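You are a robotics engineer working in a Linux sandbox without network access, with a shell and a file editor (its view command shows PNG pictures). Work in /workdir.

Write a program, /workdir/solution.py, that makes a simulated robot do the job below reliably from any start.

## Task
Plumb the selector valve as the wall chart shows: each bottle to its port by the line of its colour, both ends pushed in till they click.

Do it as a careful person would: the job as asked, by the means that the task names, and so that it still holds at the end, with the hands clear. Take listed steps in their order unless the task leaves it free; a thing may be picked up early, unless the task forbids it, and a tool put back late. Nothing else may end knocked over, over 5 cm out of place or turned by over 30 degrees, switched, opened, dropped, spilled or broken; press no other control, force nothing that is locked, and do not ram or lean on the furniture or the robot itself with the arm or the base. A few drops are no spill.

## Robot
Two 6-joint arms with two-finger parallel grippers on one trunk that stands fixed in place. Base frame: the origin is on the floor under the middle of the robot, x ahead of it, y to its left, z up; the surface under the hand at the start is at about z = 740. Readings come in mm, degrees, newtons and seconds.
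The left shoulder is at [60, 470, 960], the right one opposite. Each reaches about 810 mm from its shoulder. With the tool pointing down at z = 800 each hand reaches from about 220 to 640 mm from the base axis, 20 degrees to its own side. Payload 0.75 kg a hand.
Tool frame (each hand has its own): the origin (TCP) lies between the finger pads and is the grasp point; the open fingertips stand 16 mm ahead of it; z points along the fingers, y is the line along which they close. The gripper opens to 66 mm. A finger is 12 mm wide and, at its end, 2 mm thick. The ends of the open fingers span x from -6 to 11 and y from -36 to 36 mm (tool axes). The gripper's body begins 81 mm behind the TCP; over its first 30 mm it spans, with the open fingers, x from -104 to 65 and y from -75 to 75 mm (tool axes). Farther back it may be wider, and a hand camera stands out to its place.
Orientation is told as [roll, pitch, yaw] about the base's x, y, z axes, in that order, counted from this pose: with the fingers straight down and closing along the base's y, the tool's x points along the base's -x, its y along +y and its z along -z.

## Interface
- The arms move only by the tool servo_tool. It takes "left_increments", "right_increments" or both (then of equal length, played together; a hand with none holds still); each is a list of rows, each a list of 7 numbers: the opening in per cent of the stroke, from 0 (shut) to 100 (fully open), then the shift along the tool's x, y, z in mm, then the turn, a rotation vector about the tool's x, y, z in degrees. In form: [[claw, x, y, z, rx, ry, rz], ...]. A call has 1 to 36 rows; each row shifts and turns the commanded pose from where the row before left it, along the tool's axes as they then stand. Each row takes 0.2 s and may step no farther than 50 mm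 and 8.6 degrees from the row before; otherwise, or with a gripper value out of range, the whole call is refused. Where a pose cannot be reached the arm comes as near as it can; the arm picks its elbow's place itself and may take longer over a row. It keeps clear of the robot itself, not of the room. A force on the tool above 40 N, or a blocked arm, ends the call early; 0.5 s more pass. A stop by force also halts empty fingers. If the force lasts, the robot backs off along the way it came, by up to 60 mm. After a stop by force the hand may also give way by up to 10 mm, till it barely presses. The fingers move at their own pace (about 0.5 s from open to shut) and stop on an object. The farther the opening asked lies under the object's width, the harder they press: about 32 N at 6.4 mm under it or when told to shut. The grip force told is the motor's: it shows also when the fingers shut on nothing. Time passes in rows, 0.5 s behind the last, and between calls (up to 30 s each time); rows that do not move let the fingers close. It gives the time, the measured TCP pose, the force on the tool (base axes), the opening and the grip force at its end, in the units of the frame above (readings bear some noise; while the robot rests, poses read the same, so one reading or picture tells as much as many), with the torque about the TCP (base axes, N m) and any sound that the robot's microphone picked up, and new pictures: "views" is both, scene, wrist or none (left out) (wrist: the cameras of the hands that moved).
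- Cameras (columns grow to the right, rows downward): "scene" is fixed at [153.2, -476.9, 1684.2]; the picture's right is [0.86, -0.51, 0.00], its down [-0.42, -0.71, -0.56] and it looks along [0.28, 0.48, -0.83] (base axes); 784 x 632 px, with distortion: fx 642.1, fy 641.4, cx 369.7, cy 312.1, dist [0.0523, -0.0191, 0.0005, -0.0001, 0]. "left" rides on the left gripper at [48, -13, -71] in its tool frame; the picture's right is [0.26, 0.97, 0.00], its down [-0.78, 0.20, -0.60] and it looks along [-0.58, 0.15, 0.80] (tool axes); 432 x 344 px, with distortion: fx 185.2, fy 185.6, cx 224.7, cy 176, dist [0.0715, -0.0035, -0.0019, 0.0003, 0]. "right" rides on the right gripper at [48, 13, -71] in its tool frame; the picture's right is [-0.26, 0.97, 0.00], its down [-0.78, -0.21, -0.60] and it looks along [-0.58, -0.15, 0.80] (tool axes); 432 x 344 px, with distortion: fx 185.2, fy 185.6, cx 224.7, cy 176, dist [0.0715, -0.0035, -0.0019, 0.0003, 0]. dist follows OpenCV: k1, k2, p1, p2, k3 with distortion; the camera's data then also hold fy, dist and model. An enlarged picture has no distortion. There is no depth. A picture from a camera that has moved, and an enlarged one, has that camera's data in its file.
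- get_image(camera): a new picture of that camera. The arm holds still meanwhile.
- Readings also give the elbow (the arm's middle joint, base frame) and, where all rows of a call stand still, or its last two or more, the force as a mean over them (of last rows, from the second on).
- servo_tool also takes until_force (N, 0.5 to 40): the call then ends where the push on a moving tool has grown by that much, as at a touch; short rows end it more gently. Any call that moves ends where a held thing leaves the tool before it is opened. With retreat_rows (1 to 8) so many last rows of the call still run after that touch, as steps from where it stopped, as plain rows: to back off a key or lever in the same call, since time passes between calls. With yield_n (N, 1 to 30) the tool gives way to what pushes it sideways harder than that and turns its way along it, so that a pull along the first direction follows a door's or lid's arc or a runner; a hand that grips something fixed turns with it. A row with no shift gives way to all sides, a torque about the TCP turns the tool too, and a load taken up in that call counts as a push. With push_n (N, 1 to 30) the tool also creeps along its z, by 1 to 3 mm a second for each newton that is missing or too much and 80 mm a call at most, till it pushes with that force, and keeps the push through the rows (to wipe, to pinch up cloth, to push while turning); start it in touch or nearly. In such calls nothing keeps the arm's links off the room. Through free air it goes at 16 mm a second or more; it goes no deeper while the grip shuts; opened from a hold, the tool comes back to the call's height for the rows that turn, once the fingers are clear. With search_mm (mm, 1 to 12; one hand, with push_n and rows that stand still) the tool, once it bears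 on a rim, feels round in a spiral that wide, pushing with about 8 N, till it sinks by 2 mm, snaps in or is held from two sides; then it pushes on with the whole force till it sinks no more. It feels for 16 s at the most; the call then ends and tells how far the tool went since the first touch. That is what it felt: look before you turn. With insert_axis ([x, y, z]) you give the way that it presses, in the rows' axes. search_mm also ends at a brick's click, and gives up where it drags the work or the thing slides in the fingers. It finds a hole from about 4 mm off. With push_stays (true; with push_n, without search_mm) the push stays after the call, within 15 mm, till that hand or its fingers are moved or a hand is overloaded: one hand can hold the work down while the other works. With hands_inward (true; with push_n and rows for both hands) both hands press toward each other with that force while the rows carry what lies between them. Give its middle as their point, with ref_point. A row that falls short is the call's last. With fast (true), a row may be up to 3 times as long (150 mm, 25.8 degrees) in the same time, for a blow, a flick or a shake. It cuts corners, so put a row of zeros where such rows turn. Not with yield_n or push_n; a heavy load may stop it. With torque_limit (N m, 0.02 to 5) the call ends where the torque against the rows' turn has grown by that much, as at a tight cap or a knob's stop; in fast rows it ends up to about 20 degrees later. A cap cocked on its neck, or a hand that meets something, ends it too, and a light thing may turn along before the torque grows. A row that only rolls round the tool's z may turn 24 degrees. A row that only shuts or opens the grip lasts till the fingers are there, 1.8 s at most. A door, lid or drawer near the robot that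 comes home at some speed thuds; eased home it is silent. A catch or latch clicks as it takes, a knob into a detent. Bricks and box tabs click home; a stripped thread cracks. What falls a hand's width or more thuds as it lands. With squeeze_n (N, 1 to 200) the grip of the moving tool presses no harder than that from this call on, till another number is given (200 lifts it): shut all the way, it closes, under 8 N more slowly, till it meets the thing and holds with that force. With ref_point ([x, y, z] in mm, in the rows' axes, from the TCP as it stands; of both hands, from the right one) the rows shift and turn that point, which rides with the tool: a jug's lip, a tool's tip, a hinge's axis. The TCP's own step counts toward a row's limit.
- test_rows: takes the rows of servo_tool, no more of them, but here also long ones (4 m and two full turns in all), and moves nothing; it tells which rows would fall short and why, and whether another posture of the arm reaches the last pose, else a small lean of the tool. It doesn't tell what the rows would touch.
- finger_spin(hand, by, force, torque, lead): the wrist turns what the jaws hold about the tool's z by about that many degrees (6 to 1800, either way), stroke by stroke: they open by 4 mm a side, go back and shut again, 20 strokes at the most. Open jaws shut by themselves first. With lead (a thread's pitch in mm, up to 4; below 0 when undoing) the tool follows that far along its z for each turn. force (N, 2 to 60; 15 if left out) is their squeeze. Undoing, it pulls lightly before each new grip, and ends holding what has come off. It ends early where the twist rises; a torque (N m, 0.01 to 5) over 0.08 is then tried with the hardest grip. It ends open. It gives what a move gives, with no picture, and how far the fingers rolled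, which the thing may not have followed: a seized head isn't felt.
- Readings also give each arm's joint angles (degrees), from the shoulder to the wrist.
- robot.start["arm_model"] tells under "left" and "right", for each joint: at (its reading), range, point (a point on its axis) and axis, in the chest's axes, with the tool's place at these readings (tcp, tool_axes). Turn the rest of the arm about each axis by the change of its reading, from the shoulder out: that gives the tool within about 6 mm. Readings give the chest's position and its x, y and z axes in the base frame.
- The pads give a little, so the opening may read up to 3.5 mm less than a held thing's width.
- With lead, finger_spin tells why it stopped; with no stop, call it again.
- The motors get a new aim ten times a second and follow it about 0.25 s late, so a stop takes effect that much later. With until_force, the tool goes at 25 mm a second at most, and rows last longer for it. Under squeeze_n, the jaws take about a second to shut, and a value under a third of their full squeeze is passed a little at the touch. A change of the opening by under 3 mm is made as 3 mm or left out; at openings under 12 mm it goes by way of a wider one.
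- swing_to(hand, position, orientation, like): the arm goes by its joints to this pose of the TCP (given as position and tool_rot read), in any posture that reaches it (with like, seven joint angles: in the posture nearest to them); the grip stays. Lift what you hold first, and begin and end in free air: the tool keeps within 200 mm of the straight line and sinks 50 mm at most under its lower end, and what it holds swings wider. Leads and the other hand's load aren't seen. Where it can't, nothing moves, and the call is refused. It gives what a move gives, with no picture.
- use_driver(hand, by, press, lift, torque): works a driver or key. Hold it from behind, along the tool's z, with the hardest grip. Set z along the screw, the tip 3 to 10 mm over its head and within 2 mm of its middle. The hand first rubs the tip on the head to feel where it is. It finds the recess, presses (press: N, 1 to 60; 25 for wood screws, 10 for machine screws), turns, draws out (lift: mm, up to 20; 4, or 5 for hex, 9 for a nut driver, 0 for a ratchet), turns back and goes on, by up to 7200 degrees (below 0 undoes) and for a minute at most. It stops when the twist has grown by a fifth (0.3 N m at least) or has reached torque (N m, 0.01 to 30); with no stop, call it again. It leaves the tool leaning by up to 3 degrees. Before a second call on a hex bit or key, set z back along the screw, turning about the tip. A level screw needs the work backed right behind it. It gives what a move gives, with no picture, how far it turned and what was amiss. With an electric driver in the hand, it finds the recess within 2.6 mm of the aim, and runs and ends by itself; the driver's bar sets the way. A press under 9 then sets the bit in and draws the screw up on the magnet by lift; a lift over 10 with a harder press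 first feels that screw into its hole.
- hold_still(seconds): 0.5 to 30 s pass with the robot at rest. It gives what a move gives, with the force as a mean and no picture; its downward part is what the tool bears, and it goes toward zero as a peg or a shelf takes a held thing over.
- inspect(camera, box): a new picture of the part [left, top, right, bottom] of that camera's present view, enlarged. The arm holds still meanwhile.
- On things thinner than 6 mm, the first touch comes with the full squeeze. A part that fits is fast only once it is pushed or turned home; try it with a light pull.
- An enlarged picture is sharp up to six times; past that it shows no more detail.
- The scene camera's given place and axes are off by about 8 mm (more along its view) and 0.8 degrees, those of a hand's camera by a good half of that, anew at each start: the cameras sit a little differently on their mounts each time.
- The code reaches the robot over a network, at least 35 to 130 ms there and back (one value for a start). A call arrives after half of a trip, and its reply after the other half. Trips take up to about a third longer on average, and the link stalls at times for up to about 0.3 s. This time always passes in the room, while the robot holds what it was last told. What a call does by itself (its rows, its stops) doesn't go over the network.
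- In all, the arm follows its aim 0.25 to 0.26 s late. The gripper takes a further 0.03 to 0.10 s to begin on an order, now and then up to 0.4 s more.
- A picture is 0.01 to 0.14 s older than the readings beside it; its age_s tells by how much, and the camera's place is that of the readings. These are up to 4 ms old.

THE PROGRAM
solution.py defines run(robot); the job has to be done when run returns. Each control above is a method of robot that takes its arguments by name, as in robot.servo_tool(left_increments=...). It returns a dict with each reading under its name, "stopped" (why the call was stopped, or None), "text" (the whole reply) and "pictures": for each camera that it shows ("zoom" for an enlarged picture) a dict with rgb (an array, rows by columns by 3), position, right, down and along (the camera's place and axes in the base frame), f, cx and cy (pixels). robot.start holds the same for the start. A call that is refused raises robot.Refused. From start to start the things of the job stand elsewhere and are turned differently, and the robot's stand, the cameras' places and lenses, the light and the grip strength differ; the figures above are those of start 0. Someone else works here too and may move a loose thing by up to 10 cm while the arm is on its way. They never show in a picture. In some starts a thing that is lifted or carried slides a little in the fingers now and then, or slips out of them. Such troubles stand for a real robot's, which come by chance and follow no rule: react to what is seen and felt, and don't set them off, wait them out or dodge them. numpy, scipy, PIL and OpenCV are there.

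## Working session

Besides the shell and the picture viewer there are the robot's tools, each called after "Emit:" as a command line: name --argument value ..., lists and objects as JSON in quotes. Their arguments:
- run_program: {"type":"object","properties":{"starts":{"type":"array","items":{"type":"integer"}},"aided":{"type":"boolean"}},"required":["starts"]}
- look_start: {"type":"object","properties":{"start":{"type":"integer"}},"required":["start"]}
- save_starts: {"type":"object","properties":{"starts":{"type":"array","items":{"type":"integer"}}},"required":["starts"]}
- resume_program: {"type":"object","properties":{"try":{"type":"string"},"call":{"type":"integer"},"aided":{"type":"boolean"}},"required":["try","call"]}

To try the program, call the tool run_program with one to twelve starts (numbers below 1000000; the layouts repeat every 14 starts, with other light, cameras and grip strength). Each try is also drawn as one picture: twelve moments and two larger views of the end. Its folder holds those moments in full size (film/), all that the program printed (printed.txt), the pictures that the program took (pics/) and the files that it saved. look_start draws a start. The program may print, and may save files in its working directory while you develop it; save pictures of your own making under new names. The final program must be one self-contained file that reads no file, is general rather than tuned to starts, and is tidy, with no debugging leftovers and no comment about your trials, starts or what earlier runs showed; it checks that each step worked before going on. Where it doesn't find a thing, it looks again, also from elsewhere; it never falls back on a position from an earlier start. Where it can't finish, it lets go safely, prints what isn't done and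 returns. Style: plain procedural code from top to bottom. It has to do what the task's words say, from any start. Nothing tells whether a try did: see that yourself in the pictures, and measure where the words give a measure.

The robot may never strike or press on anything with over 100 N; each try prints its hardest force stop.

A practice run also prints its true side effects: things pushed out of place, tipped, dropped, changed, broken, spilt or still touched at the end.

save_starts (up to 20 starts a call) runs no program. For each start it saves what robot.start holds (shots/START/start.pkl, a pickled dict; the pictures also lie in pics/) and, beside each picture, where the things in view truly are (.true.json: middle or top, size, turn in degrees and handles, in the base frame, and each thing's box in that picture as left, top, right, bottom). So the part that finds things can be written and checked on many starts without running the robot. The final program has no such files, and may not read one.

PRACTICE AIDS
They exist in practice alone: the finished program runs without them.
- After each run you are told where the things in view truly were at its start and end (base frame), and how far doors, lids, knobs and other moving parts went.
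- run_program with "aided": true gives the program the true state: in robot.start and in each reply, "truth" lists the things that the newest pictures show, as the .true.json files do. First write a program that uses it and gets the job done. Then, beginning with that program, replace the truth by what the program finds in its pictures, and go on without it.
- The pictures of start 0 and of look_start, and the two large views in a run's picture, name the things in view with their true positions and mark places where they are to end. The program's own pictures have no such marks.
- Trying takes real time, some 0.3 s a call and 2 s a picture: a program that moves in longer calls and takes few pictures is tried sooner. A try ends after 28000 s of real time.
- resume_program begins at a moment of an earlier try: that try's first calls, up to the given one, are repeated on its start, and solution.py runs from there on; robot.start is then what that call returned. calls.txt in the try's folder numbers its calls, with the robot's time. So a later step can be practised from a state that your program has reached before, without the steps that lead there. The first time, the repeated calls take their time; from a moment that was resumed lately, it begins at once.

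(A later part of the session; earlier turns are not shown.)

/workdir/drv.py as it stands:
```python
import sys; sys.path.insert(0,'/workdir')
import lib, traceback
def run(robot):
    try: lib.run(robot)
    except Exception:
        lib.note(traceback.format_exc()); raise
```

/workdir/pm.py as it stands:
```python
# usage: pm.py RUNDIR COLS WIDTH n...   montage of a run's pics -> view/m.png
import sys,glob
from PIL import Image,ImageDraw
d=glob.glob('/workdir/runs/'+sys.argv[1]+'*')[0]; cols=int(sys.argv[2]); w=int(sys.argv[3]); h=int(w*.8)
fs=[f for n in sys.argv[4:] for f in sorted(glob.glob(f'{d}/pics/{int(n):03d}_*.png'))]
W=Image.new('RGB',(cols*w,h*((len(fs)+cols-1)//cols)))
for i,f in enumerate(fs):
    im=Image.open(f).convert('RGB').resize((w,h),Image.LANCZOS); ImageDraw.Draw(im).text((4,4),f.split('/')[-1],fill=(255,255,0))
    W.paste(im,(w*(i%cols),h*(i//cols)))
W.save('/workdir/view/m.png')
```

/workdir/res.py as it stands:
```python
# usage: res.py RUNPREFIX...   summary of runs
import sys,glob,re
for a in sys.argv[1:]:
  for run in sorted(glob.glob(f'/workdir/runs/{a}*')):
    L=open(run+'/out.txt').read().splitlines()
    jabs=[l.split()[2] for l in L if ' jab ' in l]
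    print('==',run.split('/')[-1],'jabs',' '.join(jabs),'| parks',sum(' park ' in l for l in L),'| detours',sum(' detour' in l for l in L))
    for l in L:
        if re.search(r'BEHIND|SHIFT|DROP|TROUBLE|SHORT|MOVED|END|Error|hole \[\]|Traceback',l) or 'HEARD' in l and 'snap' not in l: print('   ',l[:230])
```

Emit:
run_program --starts '[5001,5002,5003,5004,5005,5006,5007,5008,5009,5010,5011,5012]'

```text
start 5001: the program ran to its end; ended at 662 s after 501 calls; force stops 0; side effects: none; picture: runs/059_start5001/film.png
truly, at the start (base frame, mm): green line middle [213.0, 49.0, 743.0]; green connector middle [225.0, 289.0, 747.0], turned -7.0 degrees; green connector middle [200.0, -192.0, 747.0], turned -11.0 degrees; red line middle [257.0, 82.0, 743.0]; red connector middle [264.0, 323.0, 747.0], turned -14.0 degrees; red connector middle [249.0, -159.0, 747.0], turned -7.0 degrees; purple line middle [301.0, 107.0, 743.0]; purple connector middle [302.0, 347.0, 747.0], turned -7.0 degrees; purple connector middle [301.0, -134.0, 747.0], turned -5.0 degrees; yellow line middle [341.0, 75.0, 743.0]; yellow connector middle [340.0, 316.0, 747.0], turned -7.0 degrees; yellow connector middle [343.0, -165.0, 747.0], turned -6.0 degrees; blue line middle [392.0, 111.0, 743.0]; blue connector middle [385.0, 352.0, 747.0], turned -4.0 degrees; blue connector middle [399.0, -130.0, 747.0], turned -5.0 degrees; selector valve middle [528.0, -65.0, 797.0], turned -101.0 degrees
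truly, at the end (base frame, mm): green line middle [419.0, 96.0, 766.0]; green connector middle [547.0, 240.0, 780.0], turned 65.0 degrees; green connector middle [457.0, -95.0, 779.0], turned -157.0 degrees; red line middle [446.0, 184.0, 766.0]; red connector middle [575.0, 335.0, 780.0], turned 70.0 degrees; red connector middle [473.0, -11.0, 780.0], turned -105.0 degrees; purple line middle [381.0, 79.0, 755.0]; purple connector middle [518.0, 144.0, 779.0], turned -29.0 degrees; purple connector middle [465.0, -53.0, 780.0], turned -127.0 degrees; yellow line middle [420.0, 195.0, 756.0]; yellow connector middle [561.0, 288.0, 780.0], turned 65.0 degrees; yellow connector middle [480.0, 32.0, 780.0], turned -103.0 degrees; blue line middle [406.0, 49.0, 757.0]; blue connector middle [532.0, 192.0, 779.0], turned -14.0 degrees; blue connector middle [449.0, -137.0, 780.0], turned -135.0 degrees; rotor plate middle [385.0, -515.0, 744.0], turned -90.0 degrees
all five lines are plugged in at both ends

start 5002: the program ran to its end; ended at 667 s after 535 calls; force stops 0; side effects: none; picture: runs/059_start5002/film.png
truly, at the start (base frame, mm): green line middle [208.0, -24.0, 743.0]; green connector middle [195.0, 217.0, 747.0], turned -1.0 degrees; green connector middle [221.0, -264.0, 747.0], turned -5.0 degrees; red line middle [266.0, -55.0, 743.0]; red connector middle [279.0, 186.0, 747.0], turned -12.0 degrees; red connector middle [252.0, -295.0, 747.0], turned -7.0 degrees; purple line middle [294.0, 11.0, 743.0]; purple connector middle [324.0, 250.0, 747.0], turned -15.0 degrees; purple connector middle [264.0, -228.0, 747.0], turned -10.0 degrees; yellow line middle [358.0, -20.0, 743.0]; yellow connector middle [362.0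, 221.0, 747.0], turned -8.0 degrees; yellow connector middle [354.0, -261.0, 747.0], turned -7.0 degrees; blue line middle [439.0, -54.0, 743.0]; blue connector middle [460.0, 186.0, 747.0], turned -11.0 degrees; blue connector middle [418.0, -294.0, 747.0], turned -12.0 degrees; selector valve middle [551.0, -169.0, 797.0], turned -101.0 degrees
truly, at the end (base frame, mm): green line middle [407.0, -18.0, 763.0]; green connector middle [517.0, 129.0, 779.0], turned -10.0 degrees; green connector middle [481.0, -200.0, 780.0], turned 36.0 degrees; red line middle [428.0, 71.0, 766.0]; red connector middle [532.0, 228.0, 780.0], turned -83.0 degrees; red connector middle [497.0, -116.0, 780.0], turned 128.0 degrees; purple line middle [379.0, -43.0, 756.0]; purple connector middle [501.0, 31.0, 780.0], turned -84.0 degrees; purple connector middle [489.0, -158.0, 780.0], turned -166.0 degrees; yellow line middle [405.0, 70.0, 757.0]; yellow connector middle [525.0, 179.0, 780.0], turned -34.0 degrees; yellow connector middle [504.0, -73.0, 780.0], turned -110.0 degrees; blue line middle [397.0, -67.0, 757.0]; blue connector middle [509.0, 80.0, 780.0], turned -63.0 degrees; blue connector middle [473.0, -242.0, 780.0], turned -112.0 degrees; selector valve middle [552.0, -170.0, 797.0], turned -101.0 degrees
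all five lines are plugged in at both ends

start 5003: the program ran to its end; ended at 633 s after 512 calls; force stops 0; side effects: none; picture: runs/059_start5003/film.png
truly, at the start (base frame, mm): green line middle [273.0, 28.0, 743.0]; green connector middle [269.0, 269.0, 747.0], turned -3.0 degrees; green connector middle [277.0, -213.0, 747.0], turned -10.0 degrees; red line middle [298.0, -41.0, 743.0]; red connector middle [261.0, 197.0, 747.0], turned 5.0 degrees; red connector middle [332.0, -280.0, 747.0], turned 7.0 degrees; purple line middle [371.0, 36.0, 743.0]; purple connector middle [365.0, 277.0, 747.0], turned -6.0 degrees; purple connector middle [377.0, -204.0, 747.0], turned -3.0 degrees; yellow line middle [409.0, -27.0, 743.0]; yellow connector middle [414.0, 214.0, 747.0], turned -3.0 degrees; yellow connector middle [406.0, -267.0, 747.0], turned -1.0 degrees; blue line middle [426.0, 37.0, 743.0]; blue connector middle [428.0, 278.0, 747.0], turned -5.0 degrees; blue connector middle [420.0, -204.0, 747.0], turned -6.0 degrees; selector valve middle [561.0, -166.0, 797.0], turned -97.0 degrees
truly, at the end (base frame, mm): green line middle [442.0, -19.0, 764.0]; green connector middle [574.0, 121.0, 780.0], turned -91.0 degrees; green connector middle [493.0, -201.0, 780.0], turned -124.0 degrees; red line middle [458.0, 69.0, 764.0]; red connector middle [584.0, 221.0, 780.0], turned 148.0 degrees; red connector middle [503.0, -115.0, 780.0], turned 176.0 degrees; purple line middle [416.0, -39.0, 756.0]; purple connector middle [563.0, 22.0, 780.0], turned -96.0 degrees; purple connector middle [497.0, -158.0, 779.0], turned -141.0 degrees; yellow line middle [434.0, 68.0, 755.0]; yellow connector middle [577.0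, 171.0, 780.0], turned -49.0 degrees; yellow connector middle [508.0, -73.0, 780.0], turned 136.0 degrees; blue line middle [434.0, -68.0, 757.0]; blue connector middle [567.0, 72.0, 780.0], turned -90.0 degrees; blue connector middle [486.0, -243.0, 780.0], turned -149.0 degrees; selector valve middle [562.0, -166.0, 797.0], turned -97.0 degrees
the blue plug is not where it was
all five lines are plugged in at both ends

start 5004: the program ran to its end; ended at 612 s after 471 calls; force stops 0; side effects: none; picture: runs/059_start5004/film.png
truly, at the start (base frame, mm): green line middle [255.0, -26.0, 743.0]; green connector middle [258.0, 214.0, 747.0], turned -10.0 degrees; green connector middle [258.0, -266.0, 747.0], turned -4.0 degrees; red line middle [307.0, -98.0, 743.0]; red connector middle [324.0, 138.0, 747.0], turned -20.0 degrees; red connector middle [333.0, -337.0, 747.0], turned 4.0 degrees; purple line middle [370.0, -65.0, 743.0]; purple connector middle [363.0, 176.0, 747.0], turned -5.0 degrees; purple connector middle [378.0, -306.0, 747.0], turned -3.0 degrees; yellow line middle [409.0, -60.0, 743.0]; yellow connector middle [409.0, 181.0, 747.0], turned -9.0 degrees; yellow connector middle [409.0, -301.0, 747.0], turned -8.0 degrees; blue line middle [457.0, -102.0, 743.0]; blue connector middle [459.0, 139.0, 747.0], turned -6.0 degrees; blue connector middle [453.0, -343.0, 747.0], turned -8.0 degrees; bottle station middle [570.0, 72.0, 826.0], turned -92.0 degrees
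truly, at the end (base frame, mm): green line middle [424.0, -97.0, 765.0]; green connector middle [506.0, 75.0, 779.0], turned 20.0 degrees; green connector middle [512.0, -269.0, 780.0], turned 108.0 degrees; red line middle [424.0, -6.0, 766.0]; red connector middle [510.0, 174.0, 780.0], turned 75.0 degrees; red connector middle [498.0, -184.0, 780.0], turned -58.0 degrees; purple line middle [389.0, -132.0, 755.0]; purple connector middle [502.0, -26.0, 779.0], turned -87.0 degrees; purple connector middle [505.0, -227.0, 780.0], turned 110.0 degrees; yellow line middle [394.0, -7.0, 755.0]; yellow connector middle [508.0, 124.0, 780.0], turned 41.0 degrees; yellow connector middle [490.0, -142.0, 780.0], turned 179.0 degrees; blue line middle [424.0, -148.0, 756.0]; blue connector middle [503.0, 24.0, 779.0], turned -83.0 degrees; blue connector middle [519.0, -311.0, 780.0], turned 98.0 degrees; selector valve middle [568.0, -216.0, 797.0], turned -80.0 degrees
all five lines are plugged in at both ends

start 5005: the program ran to its end; ended at 596 s after 469 calls; force stops 0; side effects: none; picture: runs/059_start5005/film.png
truly, at the start (base frame, mm): green line middle [233.0, 51.0, 743.0]; green connector middle [232.0, 291.0, 747.0], turned -4.0 degrees; green connector middle [235.0, -190.0, 747.0], turned -8.0 degrees; red line middle [281.0, 112.0, 743.0]; red connector middle [282.0, 353.0, 747.0], turned -13.0 degrees; red connector middle [281.0, -129.0, 747.0], turned -6.0 degrees; purple line middle [311.0, 75.0, 743.0]; purple connector middle [313.0, 315.0, 747.0], turned -8.0 degrees; purple connector middle [310.0, -166.0, 747.0], turned -5.0 degrees; yellow line middle [345.0, 71.0, 743.0]; yellow connector middle [349.0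, 312.0, 747.0], turned -8.0 degrees; yellow connector middle [342.0, -169.0, 747.0], turned -7.0 degrees; blue line middle [388.0, 84.0, 743.0]; blue connector middle [392.0, 325.0, 747.0], turned -6.0 degrees; blue connector middle [384.0, -157.0, 747.0], turned -8.0 degrees; bottle station middle [510.0, 236.0, 826.0], turned -90.0 degrees
truly, at the end (base frame, mm): green line middle [409.0, 54.0, 768.0]; green connector middle [446.0, 236.0, 780.0], turned 124.0 degrees; green connector middle [534.0, -103.0, 780.0], turned -129.0 degrees; red line middle [401.0, 147.0, 772.0]; red connector middle [446.0, 336.0, 780.0], turned 89.0 degrees; red connector middle [512.0, -20.0, 780.0], turned -61.0 degrees; purple line middle [374.0, 15.0, 755.0]; purple connector middle [446.0, 136.0, 780.0], turned 38.0 degrees; purple connector middle [523.0, -61.0, 780.0], turned -119.0 degrees; yellow line middle [371.0, 138.0, 756.0]; yellow connector middle [446.0, 286.0, 780.0], turned -61.0 degrees; yellow connector middle [501.0, 22.0, 780.0], turned -78.0 degrees; blue line middle [415.0, 6.0, 757.0]; blue connector middle [446.0, 186.0, 780.0], turned -32.0 degrees; blue connector middle [544.0, -144.0, 780.0], turned 171.0 degrees; bottle station middle [510.0, 236.0, 826.0], turned -90.0 degrees
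all five lines are plugged in at both ends

start 5006: the program ran to its end; ended at 926 s after 670 calls; force stops 0; side effects: none; picture: runs/059_start5006/film.png
truly, at the start (base frame, mm): green line middle [236.0, 55.0, 743.0]; green connector middle [233.0, 296.0, 747.0], turned -4.0 degrees; green connector middle [238.0, -186.0, 747.0], turned -8.0 degrees; red line middle [265.0, 126.0, 743.0]; red connector middle [257.0, 366.0, 747.0], turned -10.0 degrees; red connector middle [274.0, -115.0, 747.0], turned -3.0 degrees; purple line middle [311.0, 42.0, 743.0]; purple connector middle [318.0, 282.0, 747.0], turned -9.0 degrees; purple connector middle [304.0, -199.0, 747.0], turned -6.0 degrees; yellow line middle [362.0, 112.0, 743.0]; yellow connector middle [358.0, 353.0, 747.0], turned -6.0 degrees; yellow connector middle [365.0, -129.0, 747.0], turned -5.0 degrees; blue line middle [457.0, 139.0, 743.0]; blue connector middle [470.0, 380.0, 747.0], turned -9.0 degrees; blue connector middle [444.0, -101.0, 747.0], turned -10.0 degrees; selector valve middle [577.0, -76.0, 797.0], turned -86.0 degrees
truly, at the end (base frame, mm): green line middle [444.0, 50.0, 765.0]; green connector middle [556.0, 211.0, 780.0], turned 41.0 degrees; green connector middle [516.0, -123.0, 780.0], turned 173.0 degrees; red line middle [442.0, 138.0, 763.0]; red connector middle [545.0, 310.0, 780.0], turned -29.0 degrees; red connector middle [510.0, -37.0, 780.0], turned -79.0 degrees; purple line middle [424.0, 28.0, 756.0]; purple connector middle [566.0, 112.0, 780.0], turned -79.0 degrees; purple connector middle [513.0, -80.0, 780.0], turned -98.0 degrees; yellow line middle [420.0, 140.0, 756.0]; yellow connector middle [551.0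, 261.0, 780.0], turned -44.0 degrees; yellow connector middle [508.0, 6.0, 780.0], turned -89.0 degrees; blue line middle [495.0, -17.0, 753.0]; blue connector middle [561.0, 161.0, 780.0], turned 22.0 degrees; blue connector middle [519.0, -166.0, 779.0], turned 91.0 degrees; rotor plate middle [385.0, -515.0, 744.0], turned -90.0 degrees
the blue plug is not where it was
the blue plug is not where it was
there is no clear way for the right hand
the blue plug is not where it was
all five lines are plugged in at both ends

start 5007: the program ran to its end; ended at 636 s after 504 calls; force stops 0; side effects: none; picture: runs/059_start5007/film.png
truly, at the start (base frame, mm): green line middle [221.0, -35.0, 743.0]; green connector middle [200.0, 205.0, 747.0], turned 1.0 degrees; green connector middle [242.0, -275.0, 747.0], turned -3.0 degrees; red line middle [276.0, -46.0, 743.0]; red connector middle [265.0, 194.0, 747.0], turned -10.0 degrees; red connector middle [287.0, -287.0, 747.0], turned -3.0 degrees; purple line middle [311.0, -31.0, 743.0]; purple connector middle [296.0, 209.0, 747.0], turned -4.0 degrees; purple connector middle [326.0, -272.0, 747.0], turned -1.0 degrees; yellow line middle [359.0, -10.0, 743.0]; yellow connector middle [359.0, 231.0, 747.0], turned -9.0 degrees; yellow connector middle [359.0, -251.0, 747.0], turned -8.0 degrees; blue line middle [422.0, -60.0, 743.0]; blue connector middle [452.0, 179.0, 747.0], turned -13.0 degrees; blue connector middle [392.0, -299.0, 747.0], turned -14.0 degrees; bottle station middle [568.0, 145.0, 826.0], turned -79.0 degrees
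truly, at the end (base frame, mm): green line middle [383.0, -17.0, 762.0]; green connector middle [504.0, 133.0, 780.0], turned 114.0 degrees; green connector middle [458.0, -194.0, 780.0], turned 165.0 degrees; red line middle [392.0, 64.0, 762.0]; red connector middle [484.0, 230.0, 780.0], turned 0.0 degrees; red connector middle [487.0, -113.0, 779.0], turned 176.0 degrees; purple line middle [381.0, -36.0, 757.0]; purple connector middle [523.0, 34.0, 780.0], turned -77.0 degrees; purple connector middle [472.0, -154.0, 779.0], turned -145.0 degrees; yellow line middle [385.0, 57.0, 757.0]; yellow connector middle [494.0, 182.0, 780.0], turned -36.0 degrees; yellow connector middle [502.0, -73.0, 780.0], turned -115.0 degrees; blue line middle [381.0, -63.0, 756.0]; blue connector middle [514.0, 83.0, 780.0], turned 48.0 degrees; selector valve middle [533.0, -176.0, 797.0], turned -110.0 degrees; bottle station middle [568.0, 145.0, 826.0], turned -79.0 degrees
all five lines are plugged in at both ends

start 5008: the program ran to its end; ended at 628 s after 512 calls; force stops 0; side effects: none; picture: runs/059_start5008/film.png
truly, at the start (base frame, mm): green line middle [222.0, -102.0, 743.0]; green connector middle [220.0, 139.0, 747.0], turned -4.0 degrees; red line middle [274.0, -87.0, 743.0]; red connector middle [285.0, 153.0, 747.0], turned -15.0 degrees; purple line middle [329.0, -42.0, 743.0]; purple connector middle [329.0, 199.0, 747.0], turned -7.0 degrees; purple connector middle [330.0, -283.0, 747.0], turned -5.0 degrees; yellow line middle [359.0, -60.0, 743.0]; yellow connector middle [359.0, 181.0, 747.0], turned -9.0 degrees; yellow connector middle [359.0, -301.0, 747.0], turned -8.0 degrees; blue line middle [391.0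, -107.0, 743.0]; blue connector middle [394.0, 134.0, 747.0], turned -6.0 degrees; blue connector middle [388.0, -347.0, 747.0], turned -8.0 degrees; selector valve middle [552.0, -235.0, 797.0], turned -112.0 degrees; bottle station middle [568.0, 85.0, 826.0], turned -68.0 degrees
truly, at the end (base frame, mm): green line middle [390.0, -86.0, 762.0]; green connector middle [509.0, 61.0, 780.0], turned -64.0 degrees; green connector middle [477.0, -252.0, 780.0], turned -168.0 degrees; red line middle [390.0, -12.0, 761.0]; red connector middle [471.0, 153.0, 780.0], turned -28.0 degrees; red connector middle [509.0, -172.0, 780.0], turned -117.0 degrees; purple line middle [401.0, -111.0, 759.0]; purple connector middle [546.0, -32.0, 779.0], turned -67.0 degrees; purple connector middle [493.0, -212.0, 780.0], turned -180.0 degrees; yellow line middle [394.0, -25.0, 757.0]; yellow connector middle [490.0, 107.0, 780.0], turned 7.0 degrees; yellow connector middle [525.0, -132.0, 780.0], turned 102.0 degrees; blue line middle [392.0, -128.0, 757.0]; blue connector middle [527.0, 15.0, 779.0], turned -66.0 degrees; blue connector middle [460.0, -291.0, 780.0], turned -157.0 degrees; selector valve middle [553.0, -236.0, 797.0], turned -112.0 degrees
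all five lines are plugged in at both ends

start 5009: the program ran to its end; ended at 569 s after 458 calls; force stops 0; side effects: none; picture: runs/059_start5009/film.png
truly, at the start (base frame, mm): green line middle [311.0, -94.0, 743.0]; green connector middle [295.0, 146.0, 747.0], turned 0.0 degrees; green connector middle [328.0, -334.0, 747.0], turned -4.0 degrees; red line middle [375.0, -71.0, 743.0]; red connector middle [372.0, 170.0, 747.0], turned -12.0 degrees; red connector middle [378.0, -312.0, 747.0], turned -5.0 degrees; purple line middle [419.0, -87.0, 743.0]; purple connector middle [415.0, 154.0, 747.0], turned -6.0 degrees; purple connector middle [423.0, -328.0, 747.0], turned -4.0 degrees; yellow line middle [454.0, -11.0, 743.0]; yellow connector middle [443.0, 230.0, 747.0], turned -4.0 degrees; yellow connector middle [466.0, -251.0, 747.0], turned -3.0 degrees; blue line middle [495.0, -104.0, 743.0]; blue connector middle [489.0, 137.0, 747.0], turned -4.0 degrees; blue connector middle [502.0, -345.0, 747.0], turned -5.0 degrees; bottle station middle [625.0, 68.0, 826.0], turned -83.0 degrees
truly, at the end (base frame, mm): green line middle [461.0, -106.0, 764.0]; green connector middle [561.0, 59.0, 780.0], turned -80.0 degrees; green connector middle [553.0, -268.0, 780.0], turned -35.0 degrees; red line middle [459.0, -15.0, 762.0]; red connector middle [548.0, 158.0, 780.0], turned -40.0 degrees; red connector middle [546.0, -182.0, 780.0], turned -64.0 degrees; purple line middle [444.0, -136.0, 757.0]; purple connector middle [575.0, -40.0, 780.0], turned -82.0 degrees; purple connector middle [550.0, -225.0, 780.0], turned -94.0 degrees; yellow line middle [460.0, -49.0, 756.0]; yellow connector middle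 [555.0, 109.0, 780.0], turned -80.0 degrees; yellow connector middle [544.0, -139.0, 780.0], turned 102.0 degrees; blue line middle [466.0, -149.0, 757.0]; blue connector middle [568.0, 10.0, 779.0], turned -79.0 degrees; blue connector middle [556.0, -310.0, 780.0], turned 102.0 degrees; selector valve middle [614.0, -221.0, 797.0], turned -86.0 degrees
all five lines are plugged in at both ends

start 5010: the program ran to its end; ended at 662 s after 533 calls; force stops 0; side effects: none; picture: runs/059_start5010/film.png
truly, at the start (base frame, mm): green line middle [270.0, 68.0, 743.0]; green connector middle [249.0, 308.0, 747.0], turned 1.0 degrees; green connector middle [291.0, -171.0, 747.0], turned -3.0 degrees; red line middle [326.0, 54.0, 743.0]; red connector middle [313.0, 295.0, 747.0], turned -10.0 degrees; red connector middle [339.0, -186.0, 747.0], turned -2.0 degrees; purple line middle [367.0, 107.0, 743.0]; purple connector middle [354.0, 347.0, 747.0], turned -4.0 degrees; purple connector middle [379.0, -134.0, 747.0], turned -2.0 degrees; yellow line middle [407.0, 73.0, 743.0]; yellow connector middle [405.0, 314.0, 747.0], turned -6.0 degrees; yellow connector middle [409.0, -168.0, 747.0], turned -6.0 degrees; blue line middle [454.0, 138.0, 743.0]; blue connector middle [475.0, 377.0, 747.0], turned -11.0 degrees; blue connector middle [432.0, -102.0, 747.0], turned -12.0 degrees; selector valve middle [573.0, -75.0, 797.0], turned -90.0 degrees
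truly, at the end (base frame, mm): green line middle [424.0, 50.0, 764.0]; green connector middle [524.0, 221.0, 780.0], turned -84.0 degrees; green connector middle [509.0, -119.0, 780.0], turned -96.0 degrees; red line middle [419.0, 138.0, 763.0]; red connector middle [503.0, 318.0, 780.0], turned -85.0 degrees; red connector middle [509.0, -33.0, 780.0], turned -90.0 degrees; purple line middle [410.0, 29.0, 756.0]; purple connector middle [545.0, 123.0, 780.0], turned -55.0 degrees; purple connector middle [509.0, -76.0, 780.0], turned -166.0 degrees; yellow line middle [400.0, 135.0, 756.0]; yellow connector middle [514.0, 270.0, 780.0], turned -49.0 degrees; yellow connector middle [508.0, 11.0, 779.0], turned -94.0 degrees; blue line middle [429.0, 1.0, 757.0]; blue connector middle [535.0, 172.0, 780.0], turned 11.0 degrees; blue connector middle [510.0, -162.0, 780.0], turned -95.0 degrees; bottle station middle [587.0, 235.0, 826.0], turned -77.0 degrees
not seen home in the station: green
all five lines are plugged in at both ends

start 5011: the program ran to its end; ended at 609 s after 479 calls; force stops 0; side effects: none; picture: runs/059_start5011/film.png
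truly, at the start (base frame, mm): green line middle [236.0, 53.0, 743.0]; green connector middle [223.0, 293.0, 747.0], turned -1.0 degrees; green connector middle [248.0, -188.0, 747.0], turned -5.0 degrees; red line middle [284.0, 49.0, 743.0]; red connector middle [285.0, 290.0, 747.0], turned -13.0 degrees; red connector middle [282.0, -192.0, 747.0], turned -6.0 degrees; purple line middle [326.0, 17.0, 743.0]; purple connector middle [329.0, 257.0, 747.0], turned -8.0 degrees; purple connector middle [324.0, -224.0, 747.0], turned -5.0 degrees; yellow line middle [359.0, 40.0, 743.0]; yellow connector middle [359.0, 281.0, 747.0], turned -9.0 degrees; yellow connector middle [359.0, -201.0, 747.0], turned -8.0 degrees; blue line middle [398.0, 42.0, 743.0]; blue connector middle [398.0, 283.0, 747.0], turned -5.0 degrees; blue connector middle [398.0, -199.0, 747.0], turned -7.0 degrees; selector valve middle [533.0, -111.0, 797.0], turned -106.0 degrees
truly, at the end (base frame, mm): green line middle [346.0, 32.0, 762.0]; green connector middle [428.0, 183.0, 780.0], turned -35.0 degrees; green connector middle [460.0, -135.0, 780.0], turned 110.0 degrees; red line middle [366.0, 119.0, 768.0]; red connector middle [433.0, 282.0, 780.0], turned 85.0 degrees; red connector middle [483.0, -52.0, 780.0], turned -107.0 degrees; purple line middle [330.0, -2.0, 756.0]; purple connector middle [423.0, 83.0, 780.0], turned -14.0 degrees; yellow line middle [352.0, 110.0, 758.0]; yellow connector middle [430.0, 232.0, 780.0], turned 62.0 degrees; yellow connector middle [495.0, -11.0, 780.0], turned -108.0 degrees; blue line middle [337.0, -16.0, 755.0]; blue connector middle [425.0, 132.0, 780.0], turned 43.0 degrees; blue connector middle [448.0, -176.0, 780.0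], turned -122.0 degrees; bottle station middle [492.0, 179.0, 826.0], turned -93.0 degrees; selector valve middle [533.0, -111.0, 797.0], turned -106.0 degrees
all five lines are plugged in at both ends

start 5012: the program ran to its end; ended at 600 s after 488 calls; force stops 0; side effects: none; picture: runs/059_start5012/film.png
truly, at the start (base frame, mm): green line middle [237.0, 9.0, 743.0]; green connector middle [227.0, 250.0, 747.0], turned -2.0 degrees; green connector middle [247.0, -232.0, 747.0], turned -6.0 degrees; red line middle [272.0, -30.0, 743.0]; red connector middle [261.0, 210.0, 747.0], turned -10.0 degrees; red connector middle [283.0, -271.0, 747.0], turned -3.0 degrees; purple line middle [327.0, -22.0, 743.0]; purple connector middle [325.0, 219.0, 747.0], turned -7.0 degrees; purple connector middle [328.0, -263.0, 747.0], turned -4.0 degrees; yellow line middle [358.0, -55.0, 743.0]; yellow connector middle [356.0, 186.0, 747.0], turned -7.0 degrees; yellow connector middle [359.0, -295.0, 747.0], turned -6.0 degrees; blue line middle [395.0, -23.0, 743.0]; blue connector middle [392.0, 218.0, 747.0], turned -5.0 degrees; blue connector middle [397.0, -263.0, 747.0], turned -6.0 degrees; bottle station middle [538.0, 138.0, 826.0], turned -62.0 degrees
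truly, at the end (base frame, mm): green line middle [415.0, -72.0, 762.0]; green connector middle [482.0, 107.0, 779.0], turned 32.0 degrees; green connector middle [542.0, -212.0, 781.0], turned 55.0 degrees; red line middle [392.0, 8.0, 762.0]; red connector middle [435.0, 195.0, 780.0], turned -30.0 degrees; red connector middle [532.0, -127.0, 780.0], turned -109.0 degrees; purple line middle [416.0, -97.0, 757.0]; purple connector middle [529.0, 19.0, 780.0], turned -61.0 degrees; purple connector middle [537.0, -169.0, 780.0], turned -102.0 degrees; yellow line middle [385.0, -2.0, 756.0]; yellow connector middle [458.0, 151.0, 780.0], turned 6.0 degrees; yellow connector middle [526.0, -84.0, 779.0], turned -120.0 degrees; blue line middle [430.0, -117.0, 756.0]; blue connector middle [506.0, 63.0, 780.0], turned -57.0 degrees; blue connector middle [548.0, -254.0, 780.0], turned -155.0 degrees; bottle station middle [539.0, 138.0, 826.0], turned -62.0 degrees
all five lines are plugged in at both ends
```

View /workdir/runs/059_start5006/film.png

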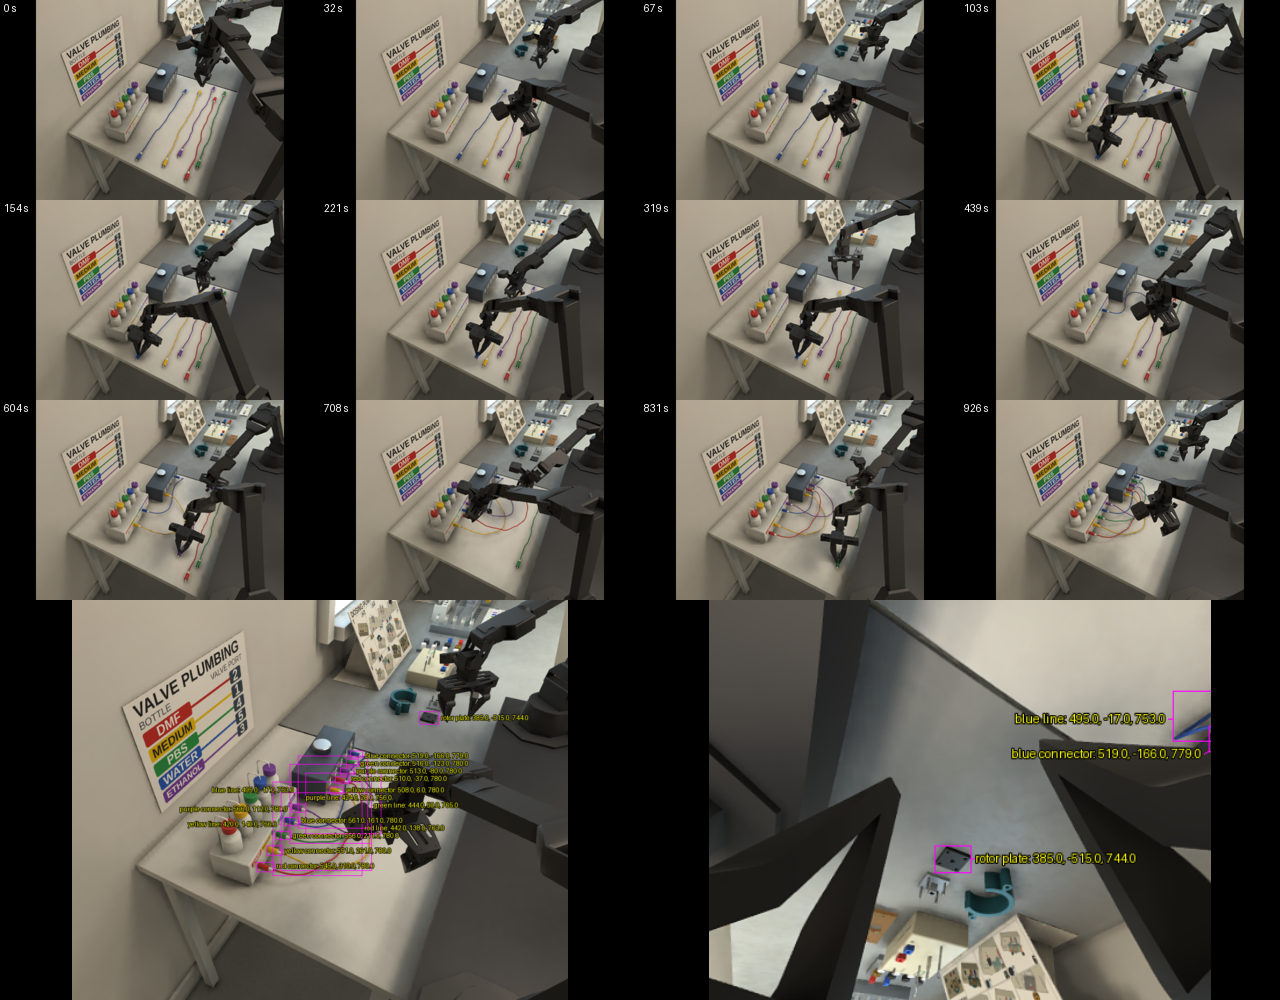

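```bash
cd /workdir && cp final.py old/final10.py && cp drv.py solution.py
```

```text
(no output)
```

Emit:
run_program --starts '[5006,5003,5010]'

```text
start 5006: the program ran to its end; ended at 680 s after 518 calls; force stops 0; side effects: none; picture: runs/060_start5006/film.png
truly, at the start (base frame, mm): green line middle [236.0, 55.0, 743.0]; green connector middle [233.0, 296.0, 747.0], turned -4.0 degrees; green connector middle [238.0, -186.0, 747.0], turned -8.0 degrees; red line middle [265.0, 126.0, 743.0]; red connector middle [257.0, 366.0, 747.0], turned -10.0 degrees; red connector middle [274.0, -115.0, 747.0], turned -3.0 degrees; purple line middle [311.0, 42.0, 743.0]; purple connector middle [318.0, 282.0, 747.0], turned -9.0 degrees; purple connector middle [304.0, -199.0, 747.0], turned -6.0 degrees; yellow line middle [362.0, 112.0, 743.0]; yellow connector middle [358.0, 353.0, 747.0], turned -6.0 degrees; yellow connector middle [365.0, -129.0, 747.0], turned -5.0 degrees; blue line middle [457.0, 139.0, 743.0]; blue connector middle [470.0, 380.0, 747.0], turned -9.0 degrees; blue connector middle [444.0, -101.0, 747.0], turned -10.0 degrees; selector valve middle [577.0, -76.0, 797.0], turned -86.0 degrees
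truly, at the end (base frame, mm): green line middle [443.0, 50.0, 765.0]; green connector middle [555.0, 211.0, 780.0], turned 8.0 degrees; green connector middle [515.0, -123.0, 780.0], turned -63.0 degrees; red line middle [442.0, 139.0, 763.0]; red connector middle [545.0, 310.0, 780.0], turned -45.0 degrees; red connector middle [510.0, -37.0, 780.0], turned -82.0 degrees; purple line middle [424.0, 29.0, 756.0]; purple connector middle [567.0, 112.0, 780.0], turned -76.0 degrees; purple connector middle [512.0, -80.0, 779.0], turned -178.0 degrees; yellow line middle [420.0, 140.0, 756.0]; yellow connector middle [550.0, 261.0, 780.0], turned 40.0 degrees; yellow connector middle [507.0, 6.0, 780.0], turned -87.0 degrees; blue line middle [445.0, 9.0, 756.0]; blue connector middle [560.0, 161.0, 779.0], turned 13.0 degrees; blue connector middle [518.0, -166.0, 780.0], turned 137.0 degrees; rotor plate middle [385.0, -515.0, 744.0], turned -90.0 degrees
all five lines are plugged in at both ends

start 5003: the program ran to its end; ended at 614 s after 498 calls; force stops 0; side effects: none; picture: runs/060_start5003/film.png
truly, at the start (base frame, mm): green line middle [273.0, 28.0, 743.0]; green connector middle [269.0, 269.0, 747.0], turned -3.0 degrees; green connector middle [277.0, -213.0, 747.0], turned -10.0 degrees; red line middle [298.0, -41.0, 743.0]; red connector middle [261.0, 197.0, 747.0], turned 5.0 degrees; red connector middle [332.0, -280.0, 747.0], turned 7.0 degrees; purple line middle [371.0, 36.0, 743.0]; purple connector middle [365.0, 277.0, 747.0], turned -6.0 degrees; purple connector middle [377.0, -204.0, 747.0], turned -3.0 degrees; yellow line middle [409.0, -27.0, 743.0]; yellow connector middle [414.0, 214.0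, 747.0], turned -3.0 degrees; yellow connector middle [406.0, -267.0, 747.0], turned -1.0 degrees; blue line middle [426.0, 37.0, 743.0]; blue connector middle [428.0, 278.0, 747.0], turned -5.0 degrees; blue connector middle [420.0, -204.0, 747.0], turned -6.0 degrees; selector valve middle [561.0, -166.0, 797.0], turned -97.0 degrees
truly, at the end (base frame, mm): green line middle [442.0, -19.0, 763.0]; green connector middle [574.0, 121.0, 780.0], turned -92.0 degrees; green connector middle [493.0, -201.0, 780.0], turned -150.0 degrees; red line middle [458.0, 69.0, 763.0]; red connector middle [584.0, 221.0, 780.0], turned -177.0 degrees; red connector middle [503.0, -115.0, 780.0], turned -109.0 degrees; purple line middle [416.0, -39.0, 755.0]; purple connector middle [563.0, 22.0, 780.0], turned -92.0 degrees; purple connector middle [497.0, -158.0, 780.0], turned -134.0 degrees; yellow line middle [436.0, 70.0, 755.0]; yellow connector middle [579.0, 171.0, 780.0], turned 46.0 degrees; yellow connector middle [508.0, -73.0, 780.0], turned 98.0 degrees; blue line middle [434.0, -67.0, 756.0]; blue connector middle [568.0, 72.0, 780.0], turned -92.0 degrees; blue connector middle [486.0, -243.0, 780.0], turned 172.0 degrees; selector valve middle [562.0, -166.0, 797.0], turned -97.0 degrees
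all five lines are plugged in at both ends

start 5010: the program ran to its end; ended at 607 s after 482 calls; force stops 0; side effects: none; picture: runs/060_start5010/film.png
truly, at the start (base frame, mm): green line middle [270.0, 68.0, 743.0]; green connector middle [249.0, 308.0, 747.0], turned 1.0 degrees; green connector middle [291.0, -171.0, 747.0], turned -3.0 degrees; red line middle [326.0, 54.0, 743.0]; red connector middle [313.0, 295.0, 747.0], turned -10.0 degrees; red connector middle [339.0, -186.0, 747.0], turned -2.0 degrees; purple line middle [367.0, 107.0, 743.0]; purple connector middle [354.0, 347.0, 747.0], turned -4.0 degrees; purple connector middle [379.0, -134.0, 747.0], turned -2.0 degrees; yellow line middle [407.0, 73.0, 743.0]; yellow connector middle [405.0, 314.0, 747.0], turned -6.0 degrees; yellow connector middle [409.0, -168.0, 747.0], turned -6.0 degrees; blue line middle [454.0, 138.0, 743.0]; blue connector middle [475.0, 377.0, 747.0], turned -11.0 degrees; blue connector middle [432.0, -102.0, 747.0], turned -12.0 degrees; selector valve middle [573.0, -75.0, 797.0], turned -90.0 degrees
truly, at the end (base frame, mm): green line middle [424.0, 51.0, 763.0]; green connector middle [525.0, 221.0, 780.0], turned 92.0 degrees; green connector middle [510.0, -118.0, 780.0], turned -41.0 degrees; red line middle [418.0, 140.0, 762.0]; red connector middle [503.0, 318.0, 780.0], turned -31.0 degrees; red connector middle [510.0, -32.0, 780.0], turned -95.0 degrees; purple line middle [411.0, 31.0, 756.0]; purple connector middle [546.0, 123.0, 780.0], turned -26.0 degrees; purple connector middle [510.0, -75.0, 780.0], turned -129.0 degrees; yellow line middle [400.0, 135.0, 756.0]; yellow connector middle [514.0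, 270.0, 780.0], turned 37.0 degrees; yellow connector middle [509.0, 11.0, 779.0], turned -96.0 degrees; blue line middle [429.0, 1.0, 756.0]; blue connector middle [535.0, 172.0, 780.0], turned 34.0 degrees; blue connector middle [510.0, -161.0, 780.0], turned -123.0 degrees; bottle station middle [587.0, 235.0, 826.0], turned -77.0 degrees
all five lines are plugged in at both ends
```

```bash
cd /workdir && python res.py 060; sed -n 5,50p runs/060_start5006/out.txt | cut -c1-120; ls runs/059_start5006/pics/*.png | xargs -n1 basename | sed 's/.png//' | sed -n 30,110p | tr '\n' ' '
```

```text
== 060_start5003 jabs 8 8 9.5 12.5 8 8 8 9.5 9.5 11 | parks 2 | detours 0
    498 END []
== 060_start5006 jabs 9.5 9.5 8 8 9.5 9.5 6.5 6.5 9.5 8 | parks 3 | detours 0
    87    BEHIND (np.float64(13.0670554959228), np.float64(1.442046492199556))
    518 END []
== 060_start5010 jabs 11 11 9.5 11 11 9.5 8 9.5 9.5 9.5 | parks 0 | detours 0
    482 END []
42 right 7 [ 0.   -1.03 -0.51 -0.34  0.38 -0.09  0.7  -0.57 -0.13] [530.8  -76.83 794.01] 3.807783937044932
51 ahead {'red': array([266., 281.]), 'yellow': array([369., 369.]), 'green': array([243., 248.]), 'blue': array([481., 
51 blue pick left
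54    seen left blue [478.04 372.64 754.94] 86 1.67 749.0 pitch -1
54    style (30, 0, 0) 20.2
56    plug 12 [479.28 372.5  751.89] [-0.85  0.67  0.  ] 1.74
57    hemmed [0.0, 0.0, 0.0, 0.0]
59    plug 0 [479.38 372.42 751.14] [-0.24  0.56  0.  ] 1.76
62    plug 0 [479.27 372.57 750.68] [-0.6   0.37  0.  ] 1.73
62    miss [ 0.38 -0.39  0.08]
63    gap 12.2 [ 0.63  0.4  13.66]
63 blue pick right
68    seen right blue [ 414.07 -601.71  748.7 ] 113 1.0 758.5 pitch 2
68    seen right blue [ 412.15 -597.08  752.28] 113 1.01 758.5 pitch 4
73    seen right blue [447.32 -98.14 763.63] -92 1.69 758.5 pitch -1
73    style (30, 10, 10) 4.8
73    style (5, 12, 0) 22.0
75    plug 12 [449.24 -98.39 758.78] [ 1.14  0.6  -0.01] 1.7
76    hemmed [0.0, 0.0, 0.0, 0.0]
78    plug 0 [449.5  -97.4  759.89] [ 1.91  1.37 -0.02] 1.64
81    plug 0 [449.67 -97.44 759.33] [ 1.86  1.06 -0.02] 1.69
81    miss [-0.05  0.44 -0.07]
82    gap 12.5 [ 2.77  0.26 12.76]
83    park [449.22 -93.97 766.51] -2 26
87    BEHIND (np.float64(13.0670554959228), np.float64(1.442046492199556))
93    seen right blue [ 407.16 -586.39  753.1 ] -64 0.99 758.5 pitch 3
93    seen right blue [ 409.25 -591.26  754.02] -65 1.01 758.5 pitch 25
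98    seen right blue [445.46 -83.34 762.55] -34 1.68 758.5 pitch 0
98    style (30, 0, 0) 16.2
100    plug 12 [444.51 -83.39 760.04] [ 9.08 -0.48  0.04] 1.71
101    hemmed [0.0, 0.0, 0.0, 0.0]
104    plug 0 [444.17 -82.98 759.23] [ 8.68 -0.73  0.06] 1.75
107    plug 0 [443.82 -82.05 759.47] [ 8.52 -0.41  0.03] 1.68
107    miss [-0.4   0.22 -0.23]
108    gap 12.2 [ 1.47 -0.22 13.97]
110    held left [ 0.    0.55 13.71] [  -0.08 -149.99   -0.05] 1.73 12.2
111    held right [ 1.64  0.9  15.87] [  -0.31 -150.75   -0.07] 1.76 12.2
111 blue insert left
111    lean -0.0 42
112    lean -0.0 42
113    face left [(7, array([ 0.41, -0.7 , -0.08]), -0.1), (7, array([ 0.43, -0.73, -0.12]), -0.0)]
114    held left [-0.43  0.22 13.31] [  -0.84 -150.07   -0.62] 1.65 12.2
114    lean -0.0 23
117    held left [ 0.34  0.3  13.42] [  -0.67 -149.87   -0.14] 1.7 12.2
118    hole [(0.98, array([-0.38,  0.41]))]
121    push 0 [0.56 0.35 1.84]
066_zoom 067_zoom 069_zoom 071_zoom 075_right 078_right 079_zoom 082_right 085_right 086_zoom 089_zoom 090_zoom 093_zoom 095_zoom 107_right 108_zoom 111_right 112_zoom 114_right 117_right 118_zoom 120_right 121_zoom 124_zoom 132_right 133_zoom 135_right 136_zoom 137_zoom 140_right 142_right 143_zoom 146_right 147_zoom 149_zoom 161_right 162_zoom 164_zoom 165_zoom 167_zoom 173_zoom 183_right 184_zoom 187_right 188_zoom 190_right 192_right 195_right 196_zoom 197_zoom 199_zoom 200_zoom 203_zoom 209_zoom 219_right 221_right 222_zoom 223_zoom 225_right 227_right 228_zoom 231_right 232_zoom 243_right 244_zoom 245_zoom 247_zoom 248_zoom 251_zoom 253_zoom 261_zoom 263_zoom 264_zoom 267_zoom 268_zoom 284_zoom 285_zoom 289_right 290_zoom 293_zoom 294_zoom 
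```

```bash
cd /workdir && python pm.py 059_start5006 6 310 85 86 89 93 95 120 121 124 135 137 146 147 149 161 162 164 167 173 195 197 199 203 209 222 231 232 244 247 251 253
```

```text
(no output)
```

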